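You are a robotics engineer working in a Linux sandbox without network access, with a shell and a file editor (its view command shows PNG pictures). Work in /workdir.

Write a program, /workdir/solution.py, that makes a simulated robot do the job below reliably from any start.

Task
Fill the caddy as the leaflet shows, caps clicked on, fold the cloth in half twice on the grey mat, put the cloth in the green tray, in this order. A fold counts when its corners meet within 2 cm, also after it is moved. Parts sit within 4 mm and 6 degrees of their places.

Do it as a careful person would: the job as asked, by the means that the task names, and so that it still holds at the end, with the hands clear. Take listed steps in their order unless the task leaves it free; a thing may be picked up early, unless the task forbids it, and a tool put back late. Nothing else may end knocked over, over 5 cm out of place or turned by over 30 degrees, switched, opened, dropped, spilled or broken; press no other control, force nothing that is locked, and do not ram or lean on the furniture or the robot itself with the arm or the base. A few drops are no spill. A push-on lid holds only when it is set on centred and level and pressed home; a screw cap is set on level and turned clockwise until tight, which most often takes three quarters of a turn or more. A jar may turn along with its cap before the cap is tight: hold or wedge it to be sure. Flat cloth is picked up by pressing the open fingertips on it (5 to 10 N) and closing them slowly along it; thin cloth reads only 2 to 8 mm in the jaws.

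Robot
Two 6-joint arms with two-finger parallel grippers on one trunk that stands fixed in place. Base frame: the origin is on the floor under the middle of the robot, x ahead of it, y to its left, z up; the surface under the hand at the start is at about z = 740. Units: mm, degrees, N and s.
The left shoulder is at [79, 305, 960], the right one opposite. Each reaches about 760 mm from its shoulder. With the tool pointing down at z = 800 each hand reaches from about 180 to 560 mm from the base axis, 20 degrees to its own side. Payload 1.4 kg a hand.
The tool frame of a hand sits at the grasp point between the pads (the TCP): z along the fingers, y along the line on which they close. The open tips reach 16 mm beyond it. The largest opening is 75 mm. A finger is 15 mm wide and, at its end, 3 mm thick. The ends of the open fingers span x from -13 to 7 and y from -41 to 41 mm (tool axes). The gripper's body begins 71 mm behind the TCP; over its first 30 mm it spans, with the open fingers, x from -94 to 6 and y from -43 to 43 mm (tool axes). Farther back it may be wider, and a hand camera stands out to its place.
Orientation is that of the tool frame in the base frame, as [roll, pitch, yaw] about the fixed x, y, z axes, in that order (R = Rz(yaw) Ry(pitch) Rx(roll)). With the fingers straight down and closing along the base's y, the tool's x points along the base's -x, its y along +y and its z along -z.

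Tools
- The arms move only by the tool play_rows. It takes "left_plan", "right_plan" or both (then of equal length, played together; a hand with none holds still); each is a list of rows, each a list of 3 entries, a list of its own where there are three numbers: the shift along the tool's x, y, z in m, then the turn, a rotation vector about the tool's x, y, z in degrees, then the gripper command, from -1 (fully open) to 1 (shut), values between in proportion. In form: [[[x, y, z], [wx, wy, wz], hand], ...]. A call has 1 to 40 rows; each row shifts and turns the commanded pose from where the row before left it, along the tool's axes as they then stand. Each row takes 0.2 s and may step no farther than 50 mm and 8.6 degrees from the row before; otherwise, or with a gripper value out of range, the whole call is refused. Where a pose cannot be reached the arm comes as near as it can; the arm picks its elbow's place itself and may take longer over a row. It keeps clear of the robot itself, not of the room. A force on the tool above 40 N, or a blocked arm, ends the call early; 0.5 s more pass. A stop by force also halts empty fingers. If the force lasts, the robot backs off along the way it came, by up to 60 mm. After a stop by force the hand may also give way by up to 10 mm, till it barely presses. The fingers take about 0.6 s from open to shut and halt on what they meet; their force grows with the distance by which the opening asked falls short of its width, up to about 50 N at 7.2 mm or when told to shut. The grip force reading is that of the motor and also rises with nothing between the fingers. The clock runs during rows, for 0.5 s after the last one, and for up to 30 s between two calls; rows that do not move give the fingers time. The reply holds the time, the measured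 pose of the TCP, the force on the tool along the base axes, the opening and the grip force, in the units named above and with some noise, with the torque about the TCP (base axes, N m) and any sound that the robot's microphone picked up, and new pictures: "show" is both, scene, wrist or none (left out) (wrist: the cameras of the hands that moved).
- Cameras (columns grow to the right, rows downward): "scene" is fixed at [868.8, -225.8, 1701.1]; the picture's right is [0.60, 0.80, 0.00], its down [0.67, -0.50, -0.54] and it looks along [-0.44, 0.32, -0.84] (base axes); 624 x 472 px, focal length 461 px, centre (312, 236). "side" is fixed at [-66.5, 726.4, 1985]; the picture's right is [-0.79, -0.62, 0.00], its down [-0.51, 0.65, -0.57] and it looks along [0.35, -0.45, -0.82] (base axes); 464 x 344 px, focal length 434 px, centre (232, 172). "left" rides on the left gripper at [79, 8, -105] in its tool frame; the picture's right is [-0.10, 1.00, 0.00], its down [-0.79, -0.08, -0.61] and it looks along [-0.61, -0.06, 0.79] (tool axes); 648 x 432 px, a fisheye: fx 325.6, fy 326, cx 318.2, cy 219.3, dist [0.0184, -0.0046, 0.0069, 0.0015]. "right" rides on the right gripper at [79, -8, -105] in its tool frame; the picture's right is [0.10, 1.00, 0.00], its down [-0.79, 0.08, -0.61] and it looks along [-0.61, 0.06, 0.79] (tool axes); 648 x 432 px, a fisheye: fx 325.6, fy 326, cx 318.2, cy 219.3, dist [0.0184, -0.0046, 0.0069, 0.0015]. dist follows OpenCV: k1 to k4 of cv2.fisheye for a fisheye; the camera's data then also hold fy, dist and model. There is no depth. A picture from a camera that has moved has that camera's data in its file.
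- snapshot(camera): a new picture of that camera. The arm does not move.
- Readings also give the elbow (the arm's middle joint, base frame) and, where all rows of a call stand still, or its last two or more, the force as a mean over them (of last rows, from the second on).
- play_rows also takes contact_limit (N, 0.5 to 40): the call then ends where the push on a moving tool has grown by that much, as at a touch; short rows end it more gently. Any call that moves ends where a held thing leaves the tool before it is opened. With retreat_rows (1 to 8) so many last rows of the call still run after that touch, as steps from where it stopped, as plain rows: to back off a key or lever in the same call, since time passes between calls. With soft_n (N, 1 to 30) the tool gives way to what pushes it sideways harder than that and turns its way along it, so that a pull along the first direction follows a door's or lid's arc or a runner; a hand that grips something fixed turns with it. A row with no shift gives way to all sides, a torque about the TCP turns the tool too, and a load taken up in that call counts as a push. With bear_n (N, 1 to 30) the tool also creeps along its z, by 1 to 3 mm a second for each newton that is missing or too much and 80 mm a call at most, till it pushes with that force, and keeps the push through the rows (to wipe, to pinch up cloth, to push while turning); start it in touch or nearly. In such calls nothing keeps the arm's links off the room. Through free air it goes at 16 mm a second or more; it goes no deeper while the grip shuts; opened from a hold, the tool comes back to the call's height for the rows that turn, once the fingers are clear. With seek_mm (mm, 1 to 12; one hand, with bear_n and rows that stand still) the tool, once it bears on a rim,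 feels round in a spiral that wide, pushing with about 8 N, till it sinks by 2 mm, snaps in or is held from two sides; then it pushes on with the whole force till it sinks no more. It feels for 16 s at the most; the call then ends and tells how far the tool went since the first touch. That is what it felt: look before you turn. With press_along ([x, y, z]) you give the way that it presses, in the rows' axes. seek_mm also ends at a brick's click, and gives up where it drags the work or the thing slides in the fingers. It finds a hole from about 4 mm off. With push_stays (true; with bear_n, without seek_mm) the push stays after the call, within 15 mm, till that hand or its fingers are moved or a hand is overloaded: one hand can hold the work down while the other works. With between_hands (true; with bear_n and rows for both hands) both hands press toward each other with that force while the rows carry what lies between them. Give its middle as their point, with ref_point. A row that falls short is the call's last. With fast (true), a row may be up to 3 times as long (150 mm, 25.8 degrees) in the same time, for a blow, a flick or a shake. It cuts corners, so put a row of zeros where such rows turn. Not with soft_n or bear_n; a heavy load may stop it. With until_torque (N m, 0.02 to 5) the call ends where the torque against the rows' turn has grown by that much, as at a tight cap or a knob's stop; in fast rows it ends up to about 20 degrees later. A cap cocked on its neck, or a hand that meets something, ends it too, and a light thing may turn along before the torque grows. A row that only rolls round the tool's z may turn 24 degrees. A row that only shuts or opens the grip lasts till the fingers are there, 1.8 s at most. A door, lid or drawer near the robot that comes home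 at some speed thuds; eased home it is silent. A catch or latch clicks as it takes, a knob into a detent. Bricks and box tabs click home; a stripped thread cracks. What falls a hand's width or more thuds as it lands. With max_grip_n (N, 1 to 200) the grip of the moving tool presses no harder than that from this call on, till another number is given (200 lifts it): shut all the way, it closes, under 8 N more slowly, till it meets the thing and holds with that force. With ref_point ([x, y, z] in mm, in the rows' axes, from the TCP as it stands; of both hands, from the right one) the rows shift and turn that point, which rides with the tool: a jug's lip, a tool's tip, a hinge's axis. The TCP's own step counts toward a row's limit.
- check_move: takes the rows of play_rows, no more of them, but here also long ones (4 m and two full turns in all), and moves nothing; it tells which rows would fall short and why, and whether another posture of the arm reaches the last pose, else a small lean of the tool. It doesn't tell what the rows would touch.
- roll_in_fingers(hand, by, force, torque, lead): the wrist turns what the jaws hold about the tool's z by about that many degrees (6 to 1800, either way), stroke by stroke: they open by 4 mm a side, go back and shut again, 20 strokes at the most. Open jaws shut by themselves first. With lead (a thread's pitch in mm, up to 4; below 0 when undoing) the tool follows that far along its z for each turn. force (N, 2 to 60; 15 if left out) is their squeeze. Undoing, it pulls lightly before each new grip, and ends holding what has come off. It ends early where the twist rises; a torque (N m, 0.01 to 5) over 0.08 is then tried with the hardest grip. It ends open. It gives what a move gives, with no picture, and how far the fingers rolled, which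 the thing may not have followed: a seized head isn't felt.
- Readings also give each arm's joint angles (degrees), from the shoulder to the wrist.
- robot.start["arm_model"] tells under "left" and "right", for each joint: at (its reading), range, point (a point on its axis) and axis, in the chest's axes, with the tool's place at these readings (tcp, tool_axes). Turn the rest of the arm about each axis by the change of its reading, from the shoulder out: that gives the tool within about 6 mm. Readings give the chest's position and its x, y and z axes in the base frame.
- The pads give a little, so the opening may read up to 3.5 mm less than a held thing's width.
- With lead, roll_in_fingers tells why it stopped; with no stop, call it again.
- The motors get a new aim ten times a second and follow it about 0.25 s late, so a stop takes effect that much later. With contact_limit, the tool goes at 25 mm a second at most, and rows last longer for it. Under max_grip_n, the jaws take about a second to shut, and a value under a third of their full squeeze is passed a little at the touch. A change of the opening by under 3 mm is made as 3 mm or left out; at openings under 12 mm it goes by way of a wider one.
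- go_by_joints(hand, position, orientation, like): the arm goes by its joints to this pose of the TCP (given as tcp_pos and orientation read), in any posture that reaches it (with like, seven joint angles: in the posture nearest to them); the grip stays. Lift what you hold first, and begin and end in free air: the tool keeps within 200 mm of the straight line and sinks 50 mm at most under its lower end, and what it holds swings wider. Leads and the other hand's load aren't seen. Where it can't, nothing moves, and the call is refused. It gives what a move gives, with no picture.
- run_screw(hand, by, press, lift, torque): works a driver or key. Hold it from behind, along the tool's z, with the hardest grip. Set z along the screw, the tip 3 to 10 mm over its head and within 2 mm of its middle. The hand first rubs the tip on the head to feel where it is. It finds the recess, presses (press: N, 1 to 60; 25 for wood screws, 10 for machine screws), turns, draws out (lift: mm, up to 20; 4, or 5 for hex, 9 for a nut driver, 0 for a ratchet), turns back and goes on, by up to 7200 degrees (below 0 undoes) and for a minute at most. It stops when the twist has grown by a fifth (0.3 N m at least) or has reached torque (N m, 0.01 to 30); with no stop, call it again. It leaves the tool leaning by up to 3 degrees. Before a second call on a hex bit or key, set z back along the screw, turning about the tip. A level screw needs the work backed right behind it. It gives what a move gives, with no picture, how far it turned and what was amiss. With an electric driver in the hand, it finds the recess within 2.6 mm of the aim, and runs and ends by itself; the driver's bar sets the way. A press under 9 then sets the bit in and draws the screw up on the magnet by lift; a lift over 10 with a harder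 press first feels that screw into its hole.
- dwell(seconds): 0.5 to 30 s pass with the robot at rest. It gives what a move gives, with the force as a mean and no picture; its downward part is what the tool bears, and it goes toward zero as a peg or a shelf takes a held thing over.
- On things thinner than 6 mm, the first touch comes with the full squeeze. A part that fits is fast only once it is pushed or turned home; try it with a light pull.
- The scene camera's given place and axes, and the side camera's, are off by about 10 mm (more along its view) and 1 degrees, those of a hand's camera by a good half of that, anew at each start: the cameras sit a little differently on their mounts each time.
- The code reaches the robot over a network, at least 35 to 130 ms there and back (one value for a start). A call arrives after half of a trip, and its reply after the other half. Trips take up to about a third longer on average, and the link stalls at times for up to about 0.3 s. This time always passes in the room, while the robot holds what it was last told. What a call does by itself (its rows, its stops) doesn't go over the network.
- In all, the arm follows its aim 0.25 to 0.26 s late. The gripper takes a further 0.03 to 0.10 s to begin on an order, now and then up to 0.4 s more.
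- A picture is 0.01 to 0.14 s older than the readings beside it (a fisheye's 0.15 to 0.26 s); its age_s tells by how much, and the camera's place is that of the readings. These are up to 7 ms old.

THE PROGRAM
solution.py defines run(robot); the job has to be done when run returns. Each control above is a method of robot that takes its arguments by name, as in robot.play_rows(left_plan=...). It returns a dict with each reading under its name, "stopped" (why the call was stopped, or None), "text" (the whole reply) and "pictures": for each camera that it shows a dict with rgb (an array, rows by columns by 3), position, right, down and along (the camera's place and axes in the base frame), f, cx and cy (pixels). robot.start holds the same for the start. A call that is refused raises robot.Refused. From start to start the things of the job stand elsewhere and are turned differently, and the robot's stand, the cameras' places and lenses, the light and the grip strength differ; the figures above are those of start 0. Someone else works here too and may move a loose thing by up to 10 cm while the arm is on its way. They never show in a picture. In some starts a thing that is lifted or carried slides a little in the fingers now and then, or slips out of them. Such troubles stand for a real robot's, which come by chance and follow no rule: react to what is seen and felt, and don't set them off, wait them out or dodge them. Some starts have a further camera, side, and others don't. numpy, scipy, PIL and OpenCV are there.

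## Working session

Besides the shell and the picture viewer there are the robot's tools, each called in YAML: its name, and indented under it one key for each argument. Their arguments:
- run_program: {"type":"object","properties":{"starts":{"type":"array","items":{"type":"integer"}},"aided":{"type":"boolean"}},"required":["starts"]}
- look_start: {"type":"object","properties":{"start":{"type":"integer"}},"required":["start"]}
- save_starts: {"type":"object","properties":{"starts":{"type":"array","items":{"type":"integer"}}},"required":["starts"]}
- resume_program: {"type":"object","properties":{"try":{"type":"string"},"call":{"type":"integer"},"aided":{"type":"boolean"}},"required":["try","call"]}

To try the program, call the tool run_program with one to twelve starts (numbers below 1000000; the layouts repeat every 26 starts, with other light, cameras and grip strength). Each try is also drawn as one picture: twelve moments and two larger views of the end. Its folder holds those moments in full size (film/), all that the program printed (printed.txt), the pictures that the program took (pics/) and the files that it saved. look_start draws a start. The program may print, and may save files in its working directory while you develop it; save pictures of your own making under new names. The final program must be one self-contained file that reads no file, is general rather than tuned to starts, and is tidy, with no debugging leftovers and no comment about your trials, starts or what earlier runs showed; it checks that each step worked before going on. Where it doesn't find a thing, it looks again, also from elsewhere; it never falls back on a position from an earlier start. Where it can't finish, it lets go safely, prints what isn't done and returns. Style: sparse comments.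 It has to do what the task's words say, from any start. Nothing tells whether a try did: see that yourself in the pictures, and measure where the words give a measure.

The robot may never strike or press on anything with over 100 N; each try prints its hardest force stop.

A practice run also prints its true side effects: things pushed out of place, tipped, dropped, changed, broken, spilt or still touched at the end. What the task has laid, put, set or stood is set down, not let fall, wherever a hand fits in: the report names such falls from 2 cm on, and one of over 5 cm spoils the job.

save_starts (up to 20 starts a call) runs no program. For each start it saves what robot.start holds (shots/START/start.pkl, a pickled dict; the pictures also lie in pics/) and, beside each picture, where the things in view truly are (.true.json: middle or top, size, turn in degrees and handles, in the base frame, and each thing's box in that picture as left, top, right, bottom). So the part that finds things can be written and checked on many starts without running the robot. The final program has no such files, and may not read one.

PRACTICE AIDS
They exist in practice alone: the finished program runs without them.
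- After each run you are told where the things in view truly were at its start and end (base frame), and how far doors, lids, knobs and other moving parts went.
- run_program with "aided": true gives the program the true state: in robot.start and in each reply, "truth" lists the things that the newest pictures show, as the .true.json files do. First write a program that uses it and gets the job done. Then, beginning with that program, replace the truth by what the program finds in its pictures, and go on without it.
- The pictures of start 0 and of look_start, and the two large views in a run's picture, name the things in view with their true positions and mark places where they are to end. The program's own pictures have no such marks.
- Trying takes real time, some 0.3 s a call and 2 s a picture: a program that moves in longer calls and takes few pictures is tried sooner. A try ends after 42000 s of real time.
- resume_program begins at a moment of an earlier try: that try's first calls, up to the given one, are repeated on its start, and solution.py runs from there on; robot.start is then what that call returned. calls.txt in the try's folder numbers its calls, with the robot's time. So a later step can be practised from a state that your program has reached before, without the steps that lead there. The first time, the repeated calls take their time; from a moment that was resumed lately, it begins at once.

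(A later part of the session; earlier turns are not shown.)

```bash
cd /workdir && cat dev/cdbg.py dev/cgo.py dev/sp.py && cat src/c_arm.py | sed -n 1,130p
```

```text
def _corners(self):
    T = self.robot.truth
    if 'cloth' not in T or 'grey mat' not in T: return None
    m = T['grey mat']['top']; C = (self.mat * flat(m[0], m[1], MAT).inv()).carry(np.array(T['cloth']['own_corners'], float))
    if not hasattr(self, 'c0'): self.c0 = int(np.argmax(C[:, 1] - C[:, 0]))
    return np.roll(C, -self.c0, 0)[::-1 if hasattr(self, 'flipped') else 1]
def _tell(self, tag, seen=None, view=None):
    C = _corners(self); s = ''
    if view is not None: cv2.imwrite('v_%03d_%s.jpg' % (self.robot.n, tag.replace(' ', '-')), view.rgb[..., ::-1])
    if C is None: return log(tag, self.robot.n, seen)
    f = lambda c: '%4.0f,%4.0f,%3.0f|' % tuple(c @ getattr(self, 'turned', np.eye(3))); t = self.robot.truth['cloth']
    if seen is not None: s = 'err ' + ' '.join('%.1f,%.1f' % tuple((p - C[norm(C - p).argmin()])[:2]) for p in np.atleast_2d(seen))
    elif view is not None and tag[:3] in ('nea', 'far', 'end'): s = 'UNSEEN'
    two = norm(C[0] - C[1]) < 150
    log('%-12s %3d c3 %s' % (tag, self.robot.n, f(self.mat.inv().carry(C[3:])[0])), f(C[0] - C[2 if two else 3]), *((f(C[1] - C[2]), f(C[3] - C[2]), 'SPREAD %.0f xy %.0f' % (max(norm(p - q) for p, q in combinations(C, 2)), max(norm((p - q)[:2]) for p, q in combinations(C, 2)))) if two else (f(C[1] - C[2]), '%.0f %.0f' % (norm(C[0] - C[1]), norm(C[2] - C[3])))),
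        'top %.0f' % (t['top_z'] - MAT), '%.1f %.1f' % (self.left.opening, self.right.opening), s)
def _fingers(self, arm, way):
    T = arm.tool(); f = T.carry(fingertip(T.R) + np.array([[0, 1, 0], [0, -1, 0]]) * arm.opening / 2); f = f[np.argsort(f @ way)]
    if arm.opening > 15: self._f0 = f
    else: log('     pinch', arm.side, 'tilt %.0f z %.1f %.1f -> %.1f inner slid %.1f opening %.1f' % (np.degrees(np.arccos(-T.R[2, 2])), *(self._f0[:, 2] - MAT), f[0, 2] - MAT, (f[1] - self._f0[1]) @ way, arm.opening))
Motion.tell, Motion.fingers, Motion.corners = _tell, _fingers, _corners
_K = {}
def K(name, default): return _K.get(name, default)
def pick_variant():
    V = eval(open('/workdir/tmp/variants').read()); k = 0
    while True:
        try: os.mkdir('/workdir/tmp/lock/%d' % k); break
        except FileExistsError: k += 1
    _K.update(V[k % len(V)]); log('VARIANT', _K)

def _say(self, tag, arm, corner, way):
    C = _corners(self)
    if C is None: return
    F = np.array([way, np.cross(UP, way), UP]); C = (C[[2, 1, 0, 3] if norm(C[0] - C[1]) < 150 else [3, 0]] - corner) @ F.T
    T = arm.tool(); f = T.carry(fingertip(T.R) + np.array([[0, 1, 0], [0, -1, 0]]) * arm.opening / 2); f = (f[np.argsort(f @ way)] - corner) @ F.T
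    log('.%-6s' % tag, '%.0f %.0f %.1f %.1f #' % (*f[0], f[1, 2]), '|'.join('%.0f %.0f %.0f' % tuple(c) for c in C), arm.opening)
Motion.say = _say
def run(robot):
    robot = Rec(robot); t0 = time.time(); S = os.getcwd().split('start')[-1].split('_')[0]; f = '/workdir/tmp/cal/%s.pkl' % S
    try:
        pick_variant(); THICK.update(K('thick', {})); PRESS.update(K('press', {}))
        if robot.start['clock'] > 1: b = restore(Folder, robot); b.__dict__.setdefault('snaps', 0)
        elif os.path.exists(f):
            b = Folder.__new__(Folder); b.__dict__.update(undump(f, robot)); b.__dict__.setdefault('snaps', 0)
            for a in b.arms: a.lead[:] = 0; a.grip = -1.; a.read(robot.start); a.order = a.q.copy()
            b.park(b.right); b.park(b.left)
        else: b = Folder(robot); b.calibrate(); dump(b.__dict__, f)
        if not b.things:
            b.furnish()
            if b.bottle.pose.p[1] < b.mat.p[1] + 275: b.find(b.caddy); b.place(b.bottle); b.park(b.left); b.park(b.right); log('CLEARED')
        b.fixtures[0] = box(-2000, 2000, -2000, 2000, 0, TABLE + 22); stage = getattr(b, 'stage', 0)
        for k, name in enumerate(K('steps', ['fold_once', 'fold_again', 'stow'])):
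            if k < stage: continue
            getattr(b, name)(); b.park(b.left); b.park(b.right); b.shot(name); b.tell(name.upper()); b.stage = k + 1; checkpoint(b, name.replace('_', '-'))
    except Stuck as e: log('STUCK', e)
    except Exception: print(traceback.format_exc()[-300:]); log(traceback.format_exc())
    print('calls', robot.n, 'real %.0f' % (time.time() - t0))
def run(robot):
    robot = Rec(robot)
    try:
        pick_variant(); b = restore(Folder, robot); arm = b.right; corner, edges = b.stack
        for trial in K('trials', [{}]):
            way = rot(2, trial.get('twist', -25)) @ -unit(sum(edges)); b.look(arm) if 'cloth' in robot.truth else b.shot('x')
            corner = level(b.corners()[2]); say = lambda tag: (cv2.imwrite('v_%03d_%s.jpg' % (robot.n, tag), b.look(arm).rgb[..., ::-1]), b.say(tag, arm, corner, way)); log(trial)
            facing, width = trial.get('facing', -1), trial.get('width', 66)
            def pose(on, up, lean, width=width):
                R = turn(-lean * np.cross(UP, way)) @ aim(bearing(way) + 90 * facing, 0)
                return Pose(corner + on * way + up * UP - R @ (TIP - [0, np.sign(R[:, 1] @ way) * width / 2, 0]), R)
            path = trial.get('path', [(13, 5, 10), (19, 10, 22), (25, 13, 36), (31, 15, 48), (48, 14, 48)])
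            log('slack', [round(float(slack(arm.joints(pose(*p))))) for p in path])
            tool = pose(-8, 0, 8); point = TIP - [0, np.sign(tool.R[:, 1] @ way) * width / 2, 0]
            b.hover(arm, tool, width); b.touch(arm, tool, way - 2 * UP, point); say('touch')
            z0 = arm.tool().carry(point[None])[0, 2] - MAT
            b.play({arm: arm.order + np.outer([4, 8, 12, 16], b.sideways(arm, way))}); say('push')
            b.carry({arm: [pose(8, z0, 8)]}, 2, free=False); say('ease')
            for p in path: b.carry({arm: [pose(p[0], p[1] + z0, p[2])]}, 3, free=False); say('lift')
            widths = np.r_[np.linspace(arm.opening, 13, 9)[1:], 0, 0]
            with suppress(Slipped): b.play({arm: arm.orders([arm.joints(pose(p[0], p[1] + z0, p[2], w)) for w in widths])}, [jaw(w) for w in widths])
            say('closed'); low = arm.tool(); b.carry({arm: [low.shifted(50 * UP + 10 * way)]}); say('up')
            b.carry({arm: [low]}); b.carry({arm: [pose(*p, 40)]}, 5, 40); b.carry({arm: [pose(-15, 15, p[2], 40), pose(-20, 60, 20, 40)]}, 8); say('free')
    except Exception: print(traceback.format_exc()[-300:]); log(traceback.format_exc())
FLEX = np.array([0., .035, .065, .13, .35, 0.])
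BACKLASH = .11
STICTION = np.array([.24, .25, .2, .15, .15, .15])
STIFFNESS = np.radians([80e3, 80e3, 80e3, 10e3, 10e3, 10e3])
LINK_MASS = [0., 1.47, .98, .47, .4, .8]
OPEN = 75.


class Stuck(Exception):
    """A step that did not work."""


class Lost(Stuck):
    """A thing that is nowhere to be seen."""


class Halted(Stuck):
    """A move that ended early."""


class Slipped(Halted):
    """A thing that has left the fingers."""


def joint_axes(frames):
    return [frame[..., k] for frame, k in zip(frames, (2, 1, 1, 1, 2, 0))]


def droop(side, q):
    """Degrees by which the links hang off their motors under their own weight."""
    origins, frames, _, _ = chain(side, q)
    centres = [origins[0], (origins[1] + origins[2]) / 2, (origins[2] + origins[3]) / 2 + 20 * frames[2][..., 2],
               (origins[3] + origins[4]) / 2, origins[4] + 20 * frames[4][..., 0], origins[4] + frames[5] @ [80., 0., -10.]]
    torque = np.stack([sum(np.sum(np.cross(centres[k] - origins[j], -.00981 * LINK_MASS[k] * UP) * axis, -1)
                           for k in range(j, 6)) for j, axis in enumerate(joint_axes(frames))], -1)
    return FLEX * torque + BACKLASH * np.tanh(torque / .05)


class Arm:
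    """One arm. Its joint angles are those of the motors; its poses are true ones, as far as it is calibrated."""

    def __init__(self, side, reply):
        self.side = side
        self.offsets = np.zeros(6)
        self.mount = Pose(*MOUNT[side])
        self.base = Pose()
        self.lens = Lens(reply['pictures'][side])
        self.lead = np.zeros(6)
        self.grip = -1.
        self.held = self.hold = self.grasp = None
        self.read(reply)
        self.order = self.q.copy()

    def read(self, reply):
        self.q = inverse(self.side, *pose_of(reply, self.side))
        if not np.all(np.abs(self.q - joints_of(reply, self.side)) < 3):
            self.q = joints_of(reply, self.side)
        self.q[0] -= BACKLASH * self.lead[0]
        self.opening = reply[self.side + '_grip_width']
        self.force = np.array(reply.get(self.side + '_mean force', reply[self.side + '_ft_force']), float)

    def tool(self, q=None):
        q = self.q if q is None else q
        return self.base * Pose(*forward(self.side, q + self.offsets + droop(self.side, q)))

    def joints(self, tool):
        local = (self.base.inv() * tool)[...]
        q = inverse(self.side, local.p, local.R) - self.offsets
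        return q - droop(self.side, q - droop(self.side, q))

    def balls(self, q, opening, load=None):
        """Balls that cover the arm from the elbow on, and what it holds."""
        origins, frames, _, _ = chain(self.side, q + self.offsets)
        fore = [origins[2] + frames[2] @ [x, 0., z] for x, z in ((0, 0), (60, 55), (120, 60), (180, 60), (245, 60))]
        centres = self.base.carry(np.stack(fore + [origins[4], origins[4] + 35 * frames[4][..., 2]], -2))
        radii = np.broadcast_to(np.array([48., 38, 36, 36, 44, 44, 40])[:, None], centres.shape[:-1] + (1,))
        hand = hand_balls(self.side, opening)
        hand = hand if load is None else np.r_[hand, load]
        return np.concatenate([carry_balls(self.tool(q), hand), np.concatenate([centres, radii], -1)], -2)

    def load(self):
        return carry_balls(self.hold, self.held.shape.balls) if self.held else None

    def solids(self):
        """The arm as an obstacle for the other one."""
        balls, half = self.balls(self.q, self.opening)[-8:], self.opening / 2
        balls = np.r_[balls, [[*(balls[1, :3] + SHOULDER[self.side]) / 2, 70]]]
        hand = [box(-97, 9, -47, 47, -103, -69), box(0, 97, -26, 26, -123, -87)]
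        hand += [box(x, 7, -half - thick, half + thick, z - 18, z) for x, thick, z in ((-24, 5, 16), (-43, 12, -2), (-62, 19, -20), (-88, 27, -38), (-88, 27, -52))]
        return [Solid(Pose(centre), [0, 0, 0], pad=r) for *centre, r in balls] + [solid.at(self.tool()) for solid in hand]

    def levers(self, point, q=None):
        """Millimetres that a point of the tool moves for a degree of each joint."""
        q = self.q if q is None else q
        return ((self.tool(q + .01 * np.eye(6)) * Pose(point)).p - (self.tool(q) * Pose(point)).p).T / .01

    def line(self, goal, step=25., start=None):
        start = start or self.tool()
        n = int(max(norm(goal.p - start.p) / step, norm(turn_of(start.R.T @ goal.R)) / 5)) + 1
        return self.joints(start.toward(goal, np.arange(1, n + 1) / n))

    def sweep(self, vias, step=30.):
        """A path through joint space, in steps that rows can take."""
        path, start = [], self.q
        for via in vias:
            poses = self.tool(np.linspace(start, via, 25))
            shift = norm(np.diff(poses.p, axis=0)).max()
            swing = norm(turn_of(np.swapaxes(poses.R[:-1], 1, 2) @ poses.R[1:])).max()
            ticks = np.linspace(0, 1, int(24 * max(shift / step, swing / 6)) + 2)
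            path += list(start + np.outer(np.r_[ticks[1] / 2, ticks[1:-1], 1 - ticks[1] / 3, 1], via - start))
            start = via

    def orders(self, path):
        """Motor orders for a path: each joint is led by as much as friction keeps it back."""
        orders, last = [], self.q
        for q in path:
            moved = np.abs(q - last) > .02
            self.lead = np.where(moved, np.sign(q - last), self.lead)
            last = np.where(moved, q, last)
            orders.append(last + STICTION * self.lead)
        return np.array(orders)

    def steps(self, orders):
        poses = Pose(*forward(self.side, np.r_[[self.order], orders]))
        steps = poses[:-1].inv() * poses[1:]
        return steps.p, turn_of(steps.R)

    def rows(self, orders, grips):
        return [[(p / 1000).tolist(), w.tolist(), float(g)] for p, w, g in zip(*self.steps(orders), grips)]
```

```bash
cd /workdir && cp src/m_cloth.py dev/old10_cloth.txt
python3 - <<'E'
import re
cur=open('src/m_cloth.py').read(); old=open('dev/old9_cloth.txt').read()
cur=cur[:cur.index('    def draping(self)')]+old[old.index('    def trailing(self'):]
d=re.search(r'DRAPE = .*',old)[0]; print(d)
cur=re.sub(r'DRAPE = .*',d,cur)
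cur=cur.replace("        if self.corners()[:, 2].min() < MAT + 12: raise Stuck('missed')  # dev\n","")
cur=cur.replace("if norm(shift) < 20:","if norm(shift) < 35:")
open('src/m_cloth.py','w').write(cur)
s=open('build.py').read()
s=s.replace("def join(parts)",'''def inline(text):
    import re
    while True:
        m=re.search(r"\\bK\\('\\w+', ",text)
        if not m: return text
        depth,k=1,m.end()
        while depth: depth+={'(':1,')':-1}.get(text[k],0); k+=1
        text=text[:m.start()]+text[m.end():k-1]+text[k:]
def join(parts)''').replace("write(''.join(l for l in join(parts).splitlines(True) if not l.rstrip().endswith('# dev')))","write(inline(''.join(l for l in join(parts).splitlines(True) if not l.rstrip().endswith('# dev'))))")
open('build.py','w').write(s)
E
python3 build.py final && python3 -m pyflakes solution.py 2>&1 | head; grep -n "log(\|self.tell\|self.shot\|checkpoint" solution.py | head; cat dev/go.py dev/dbg.py dev/rec.py; cat sm.sh
```

```text
DRAPE = [(240, 250), (220, 195), (165, 140), (105, 92), (45, 45), (0, 7)]
python3.13: No module named pyflakes
600:        self.shot, self.uv, self.point, self.blur = match_features(views)
606:        eyes = self.cameras(self.x)[self.shot]
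653:        seen, by_point, by_eye, columns = self.slopes(eyes, self.shot, self.points[self.point])
1460:        return plain * np.clip(np.log(centre / np.sqrt(ring * side) / .53), -.7, .7) * (1 if end else -1)
def run(robot):
    robot = Rec(robot); t0 = time.time()
    try:
        if robot.start['clock'] > 1: b = restore(Filler, robot); b.__dict__.setdefault('snaps', 0)
        else: b = Filler(robot); b.calibrate(); checkpoint(b, 'cal')
        if not b.things: b.furnish()
        b.fill(); b.park(b.left); b.park(b.right); checkpoint(b, 'filled')
    except Exception: print(traceback.format_exc()[-500:]); log(traceback.format_exc())
    print('calls', robot.n, 'real %.0f' % (time.time() - t0))
TRUE_NAME = {'caddy': 'marker caddy', 'eraser': 'board eraser', 'bottle': 'board spray bottle'}
TRUE_MID = {id(CADDY): 23, id(ERASER): 15.5, id(BOTTLE): 58, id(MARKER): 64, id(CAP): 20, id(TRAY): 4}
def _true(self, thing):
    T = self.robot.truth; t = T.get(TRUE_NAME.get(thing.name, thing.name.replace(' cap', ' marker cap'))); m = T.get('grey mat')
    if t is None or m is None: return None
    return (self.mat * flat(m['top'][0], m['top'][1], MAT).inv()).carry(np.array([t.get('centre') or t['top']], float))[0], t
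def _note(self, tag, thing, pose, score=0):
    t = _true(self, thing); c = (pose * Pose(TRUE_MID[id(thing.shape)] * UP)).p
    log('   ', tag, thing.name, '%.2f' % score, 'moved', c - (thing.pose * Pose(TRUE_MID[id(thing.shape)] * UP)).p, *(('err', c - t[0], 'tilt', t[1].get('tilt')) if t else ()))
def _crop(self, view, spot, tag):
    cv2.imwrite('c_%03d_%s.jpg' % (self.robot.n, tag), view.rgb[..., ::-1])
def _desc(self, st):
    q = st.arm.joints(st.tool); return '%s tilt %.0f q5 %.0f q6 %.0f' % (st.arm.side, np.degrees(np.arccos(-st.tool.R[2, 2])), q[4], q[5])
def _shot(self, tag, cam='scene'):
    r = self.robot.snapshot(camera=cam); cv2.imwrite('s_%03d_%s.png' % (self.robot.n, tag), r['pictures'][cam]['rgb'][..., ::-1])
Motion.note, Motion.crop, Motion.desc, Motion.shot, Motion.true = _note, _crop, _desc, _shot, _true
Motion.mark = lambda self, tag: checkpoint(self, tag.replace(' ', '-'))
_look, _states = Motion.look, []
def _logged_look(self, arm):
    v = _look(self, arm)
    if not _states: _states.append(open('states.pkl', 'wb'))
    pickle.dump((self.robot.n, arm.side, [(a.q, a.opening, a.held and a.held.name, a.hold and (a.hold.p, a.hold.R)) for a in self.arms],
                 {t.name: (t.pose.p, t.pose.R, t.base and t.base.name) for t in self.things if t.pose}, self.robot.truth.get('cloth')), _states[0]); _states[0].flush()
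    return v
Motion.look = _logged_look
import pickle, time, os, traceback, glob, io
np.set_printoptions(precision=1, suppress=True, linewidth=200)
class Rec:
    def __init__(self, robot, n0=0):
        self._r = robot; self.n = n0; self.start = robot.start; self.Refused = robot.Refused
        self._f = open('log.pkl', 'wb'); self._t = open('text.txt', 'w'); self.truth = {}; self.last = robot.start
        self._save('start', {}, robot.start)
    def _save(self, name, kw, r):
        r2 = dict(r)
        r2['pictures'] = {k: {**{a: b for a, b in v.items() if a != 'rgb'}, 'png': cv2.imencode('.png', v['rgb'])[1]} for k, v in r.get('pictures', {}).items()} if name == 'start' else list(r.get('pictures', {}))
        pickle.dump((self.n, name, kw, r2), self._f); self._f.flush()
        for t in r.get('truth') or []:
            o = self.truth.get(t['name']); self.truth[t['name']] = t; c = lambda t: np.array(t.get('centre') or t.get('top') or [0, 0, 0], float)
            if o and norm(c(t) - c(o)) > 7 and abs(c(t)[2] - c(o)[2]) < 2 and t['name'] != 'cloth' and c(t)[2] < 812: log('   JUMP', self.n, t['name'], c(o), c(t))
        extra = [l for l in r.get('text', '').split('\n') if l and not l.startswith(('left_', 'right_', 'chest', 'clock', 'left joints', 'right joints'))]
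        print(self.n, name, {k: (len(v) if k.endswith('plan') else v) for k, v in kw.items()}, r.get('clock'), r.get('stopped'), extra, file=self._t, flush=True)
    def __getattr__(self, name):
        f = getattr(self._r, name)
        def g(**kw):
            self.n += 1
            r = f(**kw); self._save(name, kw, r)
            if 'clock' in r and name != 'check_move': self.last = r
            return r
        return g
_out = []
def log(*a):
    if not _out: _out.append(open('out.txt', 'w'))
    print(*a, file=_out[0], flush=True)
Solid.pad = 0.
def _png(b): return cv2.imdecode(b, 1)
def _blank(c): return c.__new__(c)
class _P(pickle.Pickler):
    def __init__(s, f):
        super().__init__(f); s.names = {id(v): k for k, v in globals().items() if isinstance(v, (type, Shape)) and k[0] != '_' or k in ('_png', '_blank')}
    def persistent_id(s, o):
        if isinstance(o, Rec): return 'robot'
        if isinstance(o, View) : o.__dict__.pop('colour', None); o.__dict__.pop('dullness', None); o.__dict__.pop('clear', None)
        return s.names.get(id(o))
def dump(o, path):
    with open(path, 'wb') as f: _P(f).dump(o)
def undump(path, robot=None):
    class U(pickle.Unpickler):
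        def persistent_load(s, k): return robot if k == 'robot' else globals()[k]
    return U(open(path, 'rb')).load()
def checkpoint(bench, tag=''):
    r = bench.robot
    dump(bench.__dict__, 'ck_%d_%s_%s.pkl' % (r.n, tag, r.last.get('clock'))); log('checkpoint', r.n, tag)
def restore(cls, robot):
    st = robot.start; best = None
    for f in sorted(glob.glob('/workdir/runs/' + open('/workdir/tmp/from').read().strip() + '*/ck_*.pkl')):
        if abs(float(f[:-4].split('_')[-1]) - st['clock']) > 15: continue
        d = undump(f, robot)
        miss = sum(np.abs(a.q - joints_of(st, a.side)).max() for a in d['arms']) + abs(float(f[:-4].split('_')[-1]) - st['clock']) - 9 * (os.path.exists('/workdir/tmp/from') and '/' + open('/workdir/tmp/from').read().strip() in f)
        if best is None or miss <= best[0]: best = miss, f, d
    b = cls.__new__(cls); b.__dict__.update(best[2]); robot.n = int(os.path.basename(best[1]).split('_')[1]); log('restored', best[1], best[0])
    return b
#!/bin/bash
# sm.sh RUN : short summary of the logs of a run
for d in runs/$1_start*; do echo "== $d"; grep -a "STUCK\|JUMP\|BRING\|^stand\|Error\|^[a-z ]* [2-9] [0-9]*$" $d/out.txt | cut -c1-${2:-110} | head -${3:-12}; echo "snap at: $(grep -a 'press.* 1$' $d/out.txt | awk '{print $2}' | tr '\n' ' ') last: $(grep -a ^checkpoint $d/out.txt | tail -1)"; done
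```

```bash
cd /workdir && cat > dev/full.py <<'E'
def run(robot):
    robot = Rec(robot); t0 = time.time()
    try:
        pick_variant()
        b = restore(Job, robot) if robot.start['clock'] > 1 else Job(robot); stage = getattr(b, 'step', 0)
        for k, name in enumerate(K('steps', ['survey', 'fill', 'fold_once', 'fold_again', 'stow'])):
            if k < stage: continue
            getattr(b, name)(); b.clear_off(); b.shot(name); b.step = k + 1
            if k > 1: b.tell(name.upper())
            checkpoint(b, name.replace('_', '-'))
    except Stuck as e: log('STUCK', e); print('STUCK', e); b.give_up()
    except Exception: print(traceback.format_exc()[-300:]); log(traceback.format_exc())
    print('calls', robot.n, 'real %.0f' % (time.time() - t0))
E
python3 build.py final; python3 -c "
import ast,builtins,sys
src=open('solution.py').read(); t=ast.parse(src)
import solution
names={n.id for n in ast.walk(t) if isinstance(n,ast.Name) and isinstance(n.ctx,ast.Load)}
stored={n.id for n in ast.walk(t) if isinstance(n,ast.Name) and not isinstance(n.ctx,ast.Load)}|{n.arg for n in ast.walk(t) if isinstance(n,ast.arg)}|{n.name for n in ast.walk(t) if isinstance(n,(ast.FunctionDef,ast.ExceptHandler))}
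print([n for n in names if n not in stored and not hasattr(solution,n) and not hasattr(builtins,n)])
"; grep -n "self\.\(note\|crop\|desc\|true\|mark\|fingers\|corners\|say\)(" solution.py; wc solution.py
```

```text
[]
  2248  14328 114700 solution.py
```

run_program:
  starts: [30,33]

```text
start 30: the program ran to its end; ended at 1150 s after 538 calls; force stops 0; side effects: none; picture: runs/134_start30/film.png
truly, at the start (base frame, mm): marker caddy middle [601.0, 348.0, 763.0], turned 131.0 degrees; black marker middle [373.0, 447.0, 755.0], turned -90.0 degrees; blue marker middle [373.0, 535.0, 755.0], turned -90.0 degrees; red marker middle [373.0, 405.0, 755.0], turned -90.0 degrees; green marker middle [373.0, 491.0, 755.0], turned -90.0 degrees; board eraser middle [580.0, 525.0, 755.0], turned 60.0 degrees; board spray bottle middle [388.0, 284.0, 798.0], turned -156.0 degrees; black marker cap middle [320.0, 331.0, 750.0], turned -85.0 degrees; blue marker cap middle [431.0, 357.0, 750.0], turned -128.0 degrees; red marker cap middle [476.0, 251.0, 751.0], turned 85.0 degrees; green marker cap middle [487.0, 554.0, 750.0], turned 136.0 degrees; cloth middle [511.0, 55.0, 744.0], its own corners [[341.0, 189.0, 743.0], [376.0, -115.0, 743.0], [681.0, -74.0, 743.0], [648.0, 213.0, 743.0]], 99% lying open; grey mat top [484.0, 45.0, 742.0], turned -90.0 degrees; tray top [662.0, -274.0, 744.0], turned -88.0 degrees
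truly, at the end (base frame, mm): marker caddy middle [602.0, 348.0, 763.0], turned 131.0 degrees; black marker middle [622.0, 279.0, 810.0], turned -55.0 degrees; blue marker middle [593.0, 312.0, 810.0], turned -34.0 degrees; red marker middle [565.0, 345.0, 810.0], turned -134.0 degrees; green marker middle [536.0, 377.0, 810.0], turned -127.0 degrees; board eraser middle [635.0, 339.0, 761.0], turned -50.0 degrees; board spray bottle middle [575.0, 407.0, 804.0], turned -135.0 degrees; black marker cap middle [622.0, 279.0, 864.0], turned -171.0 degrees; blue marker cap middle [593.0, 312.0, 864.0], turned -128.0 degrees; red marker cap middle [565.0, 345.0, 864.0], turned -128.0 degrees; green marker cap middle [536.0, 377.0, 864.0], turned -129.0 degrees; cloth middle [648.0, -287.0, 754.0], its own corners [[728.0, -344.0, 746.0], [723.0, -363.0, 754.0], [715.0, -352.0, 745.0], [723.0, -341.0, 749.0]], 25% lying open; grey mat top [484.0, 45.0, 742.0], turned -90.0 degrees; tray top [656.0, -277.0, 744.0], turned -88.0 degrees
Done

start 33: the program ran to its end; ended at 1023 s after 490 calls; force stops 0; side effects: none; picture: runs/134_start33/film.png
truly, at the start (base frame, mm): marker caddy middle [600.0, 240.0, 763.0], turned -34.0 degrees; black marker middle [373.0, 347.0, 755.0], turned -90.0 degrees; blue marker middle [373.0, 435.0, 755.0], turned -90.0 degrees; red marker middle [373.0, 305.0, 755.0], turned -90.0 degrees; green marker middle [373.0, 391.0, 755.0], turned -90.0 degrees; board eraser middle [492.0, 425.0, 755.0], turned 103.0 degrees; board spray bottle middle [419.0, 254.0, 798.0], turned -165.0 degrees; black marker cap middle [304.0, 213.0, 750.0], turned -160.0 degrees; blue marker cap middle [267.0, 444.0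, 750.0], turned -97.0 degrees; red marker cap middle [596.0, 382.0, 750.0], turned 16.0 degrees; green marker cap middle [416.0, 181.0, 750.0], turned -50.0 degrees; cloth middle [500.0, -75.0, 744.0], its own corners [[331.0, 61.0, 743.0], [363.0, -243.0, 743.0], [669.0, -206.0, 743.0], [639.0, 81.0, 743.0]], 99% lying open; grey mat top [484.0, -55.0, 742.0], turned -90.0 degrees; tray top [533.0, -362.0, 744.0], turned -83.0 degrees
truly, at the end (base frame, mm): marker caddy middle [600.0, 240.0, 763.0], turned -34.0 degrees; black marker middle [561.0, 301.0, 810.0], turned -37.0 degrees; blue marker middle [598.0, 278.0, 810.0], turned -52.0 degrees; red marker middle [634.0, 253.0, 810.0], turned -39.0 degrees; green marker middle [671.0, 228.0, 810.0], turned -50.0 degrees; board eraser middle [565.0, 240.0, 761.0], turned -35.0 degrees; board spray bottle middle [638.0, 191.0, 804.0], turned 161.0 degrees; black marker cap middle [561.0, 301.0, 864.0], turned -129.0 degrees; blue marker cap middle [598.0, 278.0, 864.0], turned -104.0 degrees; red marker cap middle [634.0, 253.0, 864.0], turned -125.0 degrees; green marker cap middle [671.0, 228.0, 864.0], turned -151.0 degrees; cloth middle [538.0, -356.0, 752.0], its own corners [[625.0, -415.0, 754.0], [614.0, -405.0, 748.0], [605.0, -426.0, 747.0], [617.0, -396.0, 767.0]], 25% lying open; grey mat top [484.0, -55.0, 742.0], turned -90.0 degrees; tray top [533.0, -362.0, 744.0], turned -83.0 degrees
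Done
```

```bash
cd /workdir && cp solution.py dev/fallback134.txt; ls runs/131*/ | head -30; cat runs/131*/out.txt | cut -c1-170; cat cv.sh
```

```text
calls.txt
ck_183_stow_406.4.pkl
film
film.png
log.pkl
out.txt
pics
printed.txt
s_161_hung.png
s_183_stow.png
solution.py
states.pkl
text.txt
v_148_end-right.jpg
v_156_scooped.jpg
v_158_lifted.jpg
v_168_combed.jpg
v_170_patted.jpg
VARIANT {}
restored /workdir/runs/126_start4/ck_130_fold-again_268.6.pkl -8.602075405748904
    refit tray 0.87 moved [-0.2  1.3  1. ] err [ 1.2  1.8 -0.5] tilt None
   tray tilt 0 [-0.6  0.6 -4.2] 4.0
   JUMP 139 tray [ 663. -273.  744.] [ 587. -281.  744.]
   JUMP 139 green tray [ 663. -273.  755.] [ 587. -281.  755.]
    refit tray 0.91 moved [0.1 1.3 1.6] err [0.3 1.  1.1] tilt None
end right    148 c3  -23,-140, 11|    5,   4,  7|    2,  -1,  7|   -7,   7, 10| SPREAD 14 xy 12 top 22 75.0 64.0 err 5.7,-5.2
     pinch right tilt 13 z -1.2 2.6 -> 1.5 inner slid 0.6 opening 4.2
scooped      156 c3  -47,-109, 43|   14,   8, 15|   -2,  -6, 13|    5,  -3, 39| SPREAD 39 xy 21 top 43 75.0 4.0 
lifted       158 c3  -66, -90, 85|   12,  11, 15|   -4,  -3, 13|   -0,   3, 39| SPREAD 39 xy 21 top 85 75.0 4.0 
hung         160 c3  162,-412,273|   -3,   6, 21|  -12,  -6,  6|  -27,  -6, 28| SPREAD 39 xy 27 top 274 75.0 4.0 
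laid15       165 c3 -299,  56,-57|    7,   8,-19|   -7,  -5,-11|   -6,  -7,-38| SPREAD 39 xy 20 top 57 75.0 4.0 
combed       168 c3 -240,  22, -4|   26, -21, -6|    6, -20,  5|   39, -25,  7| SPREAD 47 xy 46 top 50 75.0 29.4 
patted       170 c3 -240,  22, -4|   26, -21, -6|    6, -20,  5|   39, -25,  7| SPREAD 47 xy 46 top 50 75.0 29.4 
   tray tilt 0 [-0.2 -0.5 -2. ] 4.0
   JUMP 176 tray [ 586. -281.  744.] [ 655. -276.  744.]
   JUMP 176 green tray [ 586. -281.  755.] [ 655. -276.  755.]
    refit tray 0.85 moved [ 0.8 -4.5 -0.3] err [ 1.4 -2.4  0.9] tilt None
STOW         183 c3 -235,  93, -4|   26, -20, -6|    6, -19,  5|   39, -24,  7| SPREAD 46 xy 46 top 50 75.0 30.2 
checkpoint 183 stow
#!/bin/bash
# cv.sh cols globs... : montage of scene crops (round the cloth) and wrist pictures
python3 - "$@" <<'PY'
import glob,cv2,sys,numpy as np
from mont import mont
F=[f for g in sys.argv[2:] for f in sorted(glob.glob('runs/'+g),key=lambda f:(f.split('/')[1],f.split('/')[-1][2:]))];ims=[]
for f in F:
    im=cv2.imread(f)
    if '/s_' in f:
        b,g,r=np.moveaxis(im.astype(float),-1,0);n,_,st,c=cv2.connectedComponentsWithStats(np.uint8((b>1.5*r)&(b>1.1*g)&(b>40)));k=1+st[1:,4].argmax() if n>1 else 0;w=int(max(st[k,2],st[k,3],90)*.7)
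        x,y=int(st[k,0]+st[k,2]/2),int(st[k,1]+st[k,3]/2);im=cv2.resize(cv2.copyMakeBorder(im,w,w,w,w,0)[y:y+2*w,x:x+2*w],(300,300),interpolation=cv2.INTER_CUBIC)
    else: im=cv2.resize(im[0:400,124:524],(300,300))
    ims.append(np.uint8(255*(im/255.)**.8))
mont(ims,int(sys.argv[1]),'tmp/a.png',1,[f[5:8]+'.'+f.split('/')[1].split('start')[1]+f.split('/')[-1][1:-4] for f in F])
PY
```

```bash
cd /workdir && ./cv.sh 3 '131*/v_*' '131*/s_161*'
```

```text
(no output)
```

View /workdir/tmp/a.png

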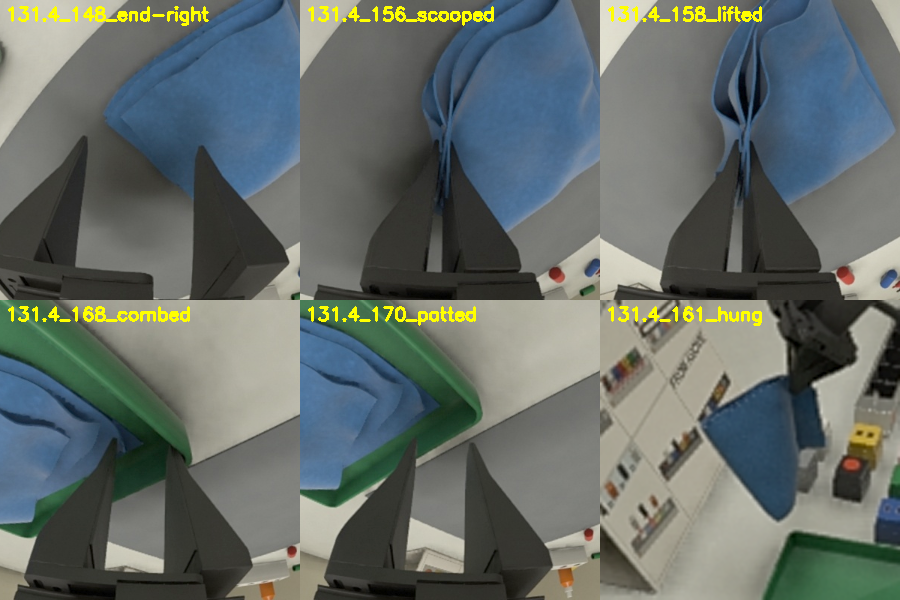

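```bash
cd /workdir && ./cy.sh 127 | cut -c1-260; cat runs/132*/out.txt | cut -c1-150 | tail -6; ./cv.sh 4 '132*/v_*scooped*' '132*/v_*lifted*' '126_start4/v_*'; python3 -c "
import cv2;print(cv2.imread('tmp/a.png').shape)"
```

```text
0: l7/1.9 r1/1.9 l1/1.9 r2/1.7 F1 -7,0,15|5,5,1 l9/2.1 l9/2.3 F2 2,-6,0|5,6,1|-8,5,14 S20 t32 r18/2.1 l60 STUCK missed
4: l1/2.1 r1/1.9 l1/2.5 r1/0.0 r1/2.1 F1 -4,-7,15|-5,-5,-1 l11/2.1 l11/1.7 l11/3.0 F2 -1,-0,6|1,0,2|-24,15,2 S30 t37 r17/1.7 l56 STUCK missed
14: l1/2.2 r3/2.5 l1/1.9 r2/1.6 r1/2.6 F1 3,-23,14|8,-19,4 l9/1.4 STUCK a straight move is out of reach
    refit tray 0.87 moved [-0.9  0.2  1.4] err [0.2 0.9 1.2] tilt None
end right    148 c3  -23,-140, 11|    5,   4,  7|    2,  -1,  7|   -7,   7, 10| SPREAD 14 xy 12 top 22 75.0 39.0 err 4.7,-6.2
     pinch right tilt 14 z -1.2 2.5 -> 2.3 inner slid 9.4 opening 3.2
scooped      155 c3  -42,-118, 19|  -15,  28, 18|  -20,  22, 18|  -22,  22, 18| SPREAD 36 xy 31 top 22 75.0 3.2 
lifted       157 c3  -57,-103, 61|  -31,  42, 61|  -35,  37, 61|  -38,  37, 60| SPREAD 80 xy 53 top 62 75.0 3.2 
STUCK missed
(1800, 1200, 3)
```

View /workdir/tmp/a.png

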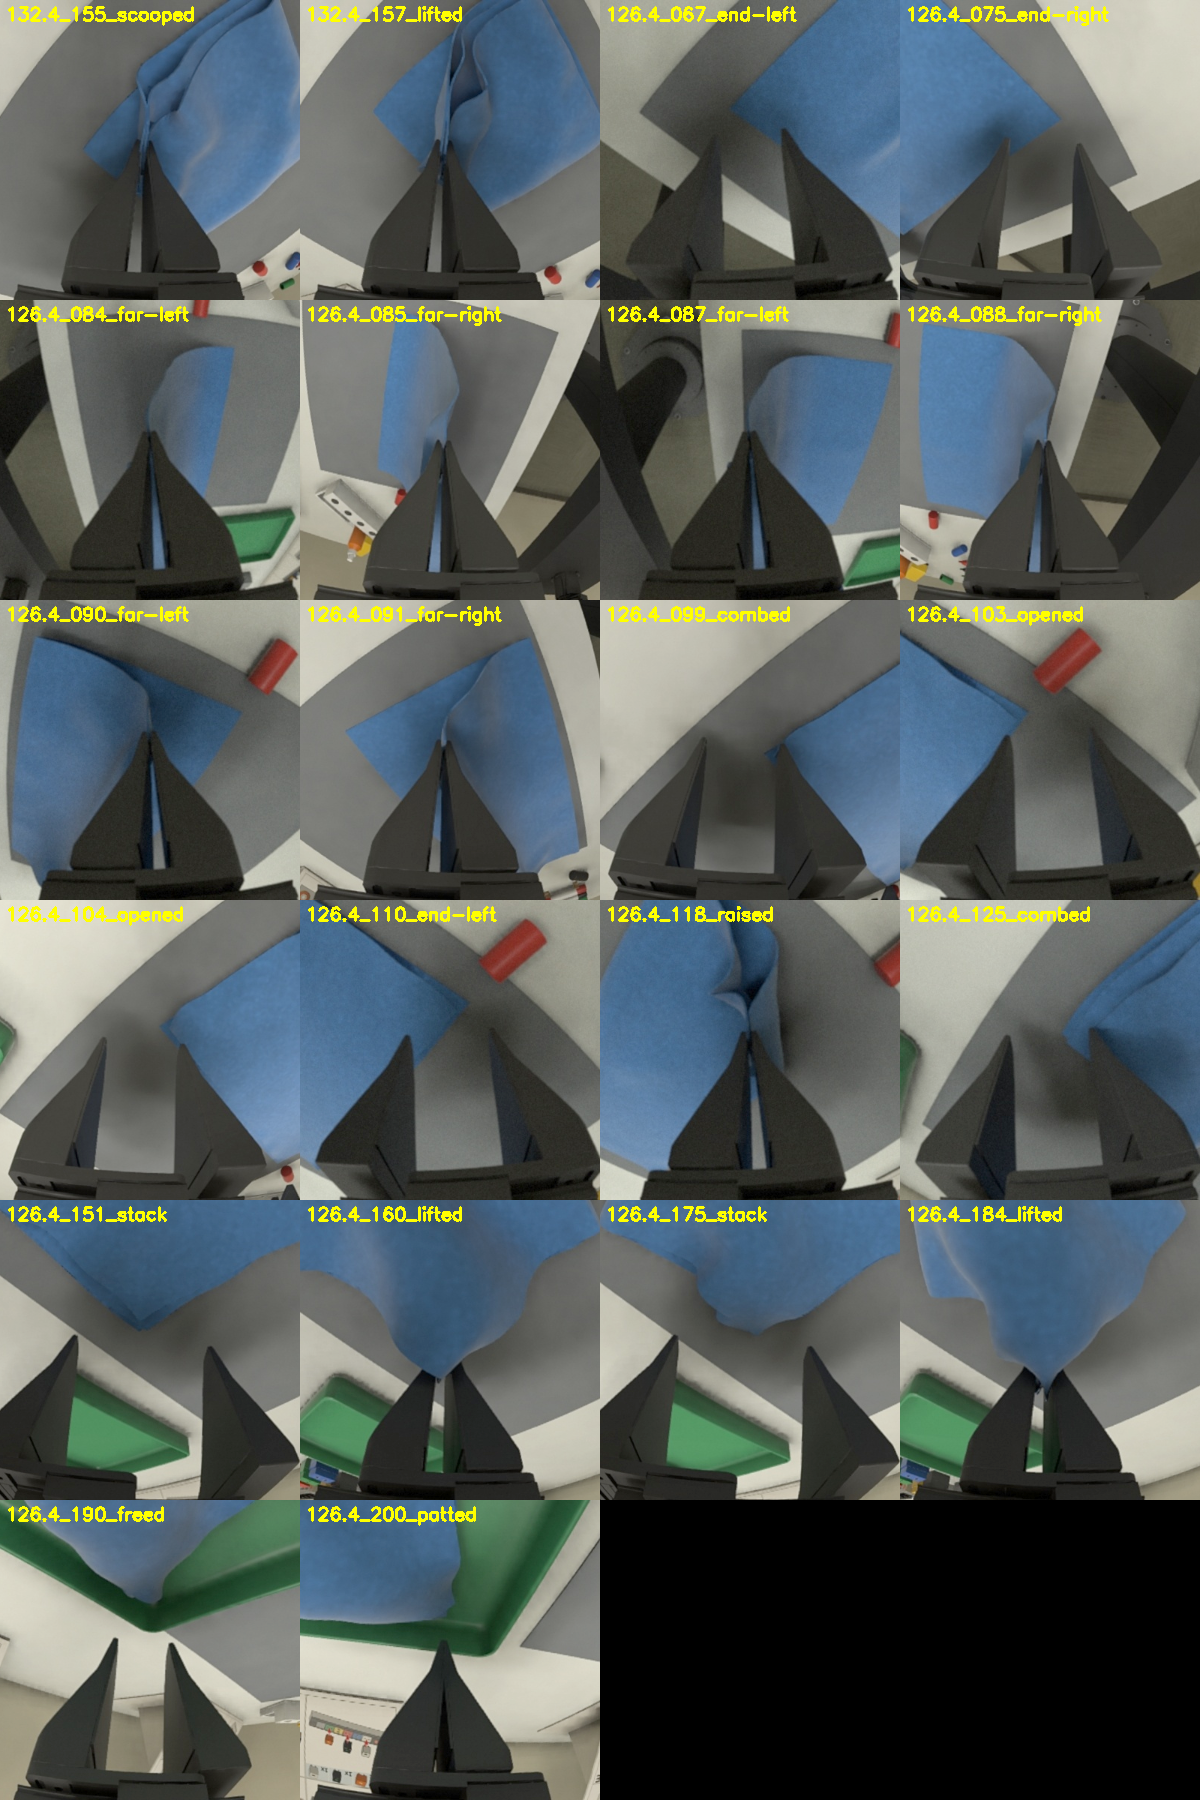

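```bash
cd /workdir && cat tt.py | head -20; python3 tt.py 126 raised 2>&1 | cut -c1-150; python3 tt.py 128 raised 2>&1 | cut -c1-150; grep -ah "^freed\|^STOW\|^FOLD_AGAIN\|^down" runs/126*/out.txt | tr -s ' ' | cut -c1-110
```

```text
# tt.py RUN tag.. : corners in the tool frame (x across, y along closing, z up from the fingertips) at tagged calls
import sys,glob,re,off,numpy as np
from scipy.spatial.transform import Rotation as Ro
np.set_printoptions(precision=0,suppress=True,linewidth=200)
for d in sorted(glob.glob(f'runs/{sys.argv[1]}_start*')):
    L=open(d+'/out.txt').read().split('\n'); R={n:r for n,_,_,r in off.load(d+'/log.pkl')}; out=d[14:]+':'; n0=0
    for l in L:
        if l.startswith('restored'): n0=int(re.search(r'ck_(\d+)',l)[1])
        if l.strip().startswith('pinch'): side=l.split()[1]
        if any(l.startswith(t) for t in sys.argv[2:]) and ('SPREAD' in l or l.startswith('raised')):
            r=R[int(l.split()[1])]; c=[t for t in r.get('truth') or [] if t['name']=='cloth']
            if not c: continue
            C=(np.array(c[0]['own_corners'])-r[side+'_tcp_pos'])@Ro.from_euler('xyz',r[side+'_orientation'],degrees=True).as_matrix(); C[:,2]=16-C[:,2]
            out+=' '+l[:4]+' '+' '.join('c%d(%.0f,%.0f,%.0f)'%(k,*c) for k,c in enumerate(C) if np.linalg.norm(c)<70 and (k in(0,3) or l[:4] not in('laid','rais')))
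    print(out)
0: rais c0(8,4,14) c3(5,6,4)
12: rais c0(-1,0,4) c3(1,1,7)
14: rais c0(-9,-2,5) c3(-8,-2,3)
23: rais c0(-21,6,-9) c3(4,4,4)
3: rais c0(-2,-2,2) c3(-1,-1,1)
4: rais c0(0,4,5) c3(4,4,2)
0: rais c0(12,5,19) c3(4,4,-2)
12: rais c0(-2,0,16) c3(-1,1,6)
14: rais c0(-6,-2,6) c3(-3,-2,5)
18: rais c0(1,-0,13) c3(-2,1,-2)
2: rais c0(-10,-1,15) rais c0(-8,-2,16) c3(0,-0,-3)
3: rais c0(-2,-2,8) c3(3,-1,4)
4: rais c0(-2,4,15) c3(6,5,-2)
5: rais c0(0,-5,15) c3(2,-5,0)
FOLD_AGAIN 124 c3 -9,-163, 7| 7, -2, 3| 0, -3, 2| -10, 8, 6| SPREAD 20 xy 20 top 36 43.5 43.9 
FOLD_AGAIN 133 c3 -8,-155, 8| 1, -1, 5| 1, -8, 5| -3, 2, 7| SPREAD 11 xy 11 top 18 45.6 41.7 
FOLD_AGAIN 77 c3 -19,-121, 11| 2, 4, 6| 0, -1, 6| -8, 8, 10| SPREAD 15 xy 12 top 21 43.6 40.2 
FOLD_AGAIN 91 c3 -30,-129, 9| -64, 119, 13| 2, 20, 11| 150 32 top 36 43.4 38.2 
down 131 c3 137,-102, 1| -3, -1, 13| 3, -1,-10| 279 280 top 41 43.4 3.4 
freed 134 c3 138,-103, 1| -2, -0, 13| 6, 9, 8| 280 287 top 39 43.4 28.3 
STOW 148 c3 138,-103, 1| -2, -0, 13| 4, 8, 3| 282 288 top 39 43.4 0.0 
FOLD_AGAIN 78 c3 -29,-146, 15| -3, 7, 11| -7, 4, 10| -13, 14, 14| SPREAD 24 xy 19 top 31 43.1 41.2 
down 105 c3 56,-165, 17| -9, 9, 11| -1, 1, 1| -111, 240, -1| SPREAD 264 xy 264 top 59 43.1 2.5 
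freed 108 c3 55,-166, 15| -7, 5, 13| -4, 0, 8| -114, 241, 3| SPREAD 266 xy 266 top 58 43.1 27.4 
STOW 129 c3 124,-170, 15| -9, 3, 6| -2, -1, 7| -111, 243, 11| SPREAD 267 xy 267 top 58 43.1 75.0 
FOLD_AGAIN 130 c3 -23,-140, 11| 5, 4, 7| 2, -1, 7| -7, 7, 10| SPREAD 14 xy 12 top 22 42.2 41.6 
down 187 c3 -269,-128, 40| 8, -4, 12| 2, -1, 3| -3, 8, 23| SPREAD 25 xy 16 top 57 75.0 4.4 
freed 190 c3 -262,-130, 23| 15, 1, 3| 14, 4, 2| 17, 17, 15| SPREAD 28 xy 24 top 56 75.0 28.3 
STOW 213 c3 -268,-234, 7| 19, -0, 0| 16, 3, 0| 22, 18, 4| SPREAD 29 xy 28 top 56 75.0 30.2 
```

```bash
cd /workdir && for r in 091 092 094 095 096 097 098; do for d in runs/${r}_start*; do echo "$d $(grep -a '^STOW\|^opened\|^patted' $d/out.txt | tail -1 | tr -s ' ' | cut -c1-110)"; done; done; grep -ah "^scooped\|pinch right tilt 1[78]" runs/127*/out.txt | tr -s ' '; ls runs/092_start*/ | grep "^[sv]_"
```

```text
runs/091_start4 STOW 101 c3 111,-261, 6| -192, 177, -6| -185, 177, -3| -196, 176,-11| SPREAD 263 xy 263 top 55 74.9 30.2 
runs/092_start4 STOW 101 c3 100,-246, 25| -144, 104, 14| -137, 103, 13| -147, 120, 13| SPREAD 190 xy 190 top 59 74.9 30.0 
runs/094_start4 STOW 102 c3 116,-390, 11| -13,-156,-15| -15,-162,-14| -19,-159,-11| SPREAD 164 xy 163 top 68 74.9 29.6 
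runs/095_start4 
runs/096_start4 STOW 99 c3 82,-256, 17| -13, -0, 36| -25, -2, 18| -57, -18, 12| SPREAD 61 xy 59 top 77 74.9 23.6 
runs/097_start4 STOW 100 c3 107,-248, 22| -18, -4, 1| -12, 11, -2| -17, 1, 13| SPREAD 21 xy 18 top 44 74.9 23.6 
runs/098_start4 STOW 99 c3 130,-393, 26| -4, -21, 13| -12, -8, 9| 14, -10, 16| SPREAD 27 xy 26 top 58 74.9 23.6 
 pinch right tilt 18 z 1.1 5.7 -> 5.5 inner slid 5.1 opening 2.1
 pinch right tilt 17 z 0.2 5.1 -> 2.8 inner slid -2.1 opening 1.7
s_101_stow.png
v_082_end-right.jpg
v_090_scooped.jpg
v_092_lifted.jpg
v_099_opened.jpg
```

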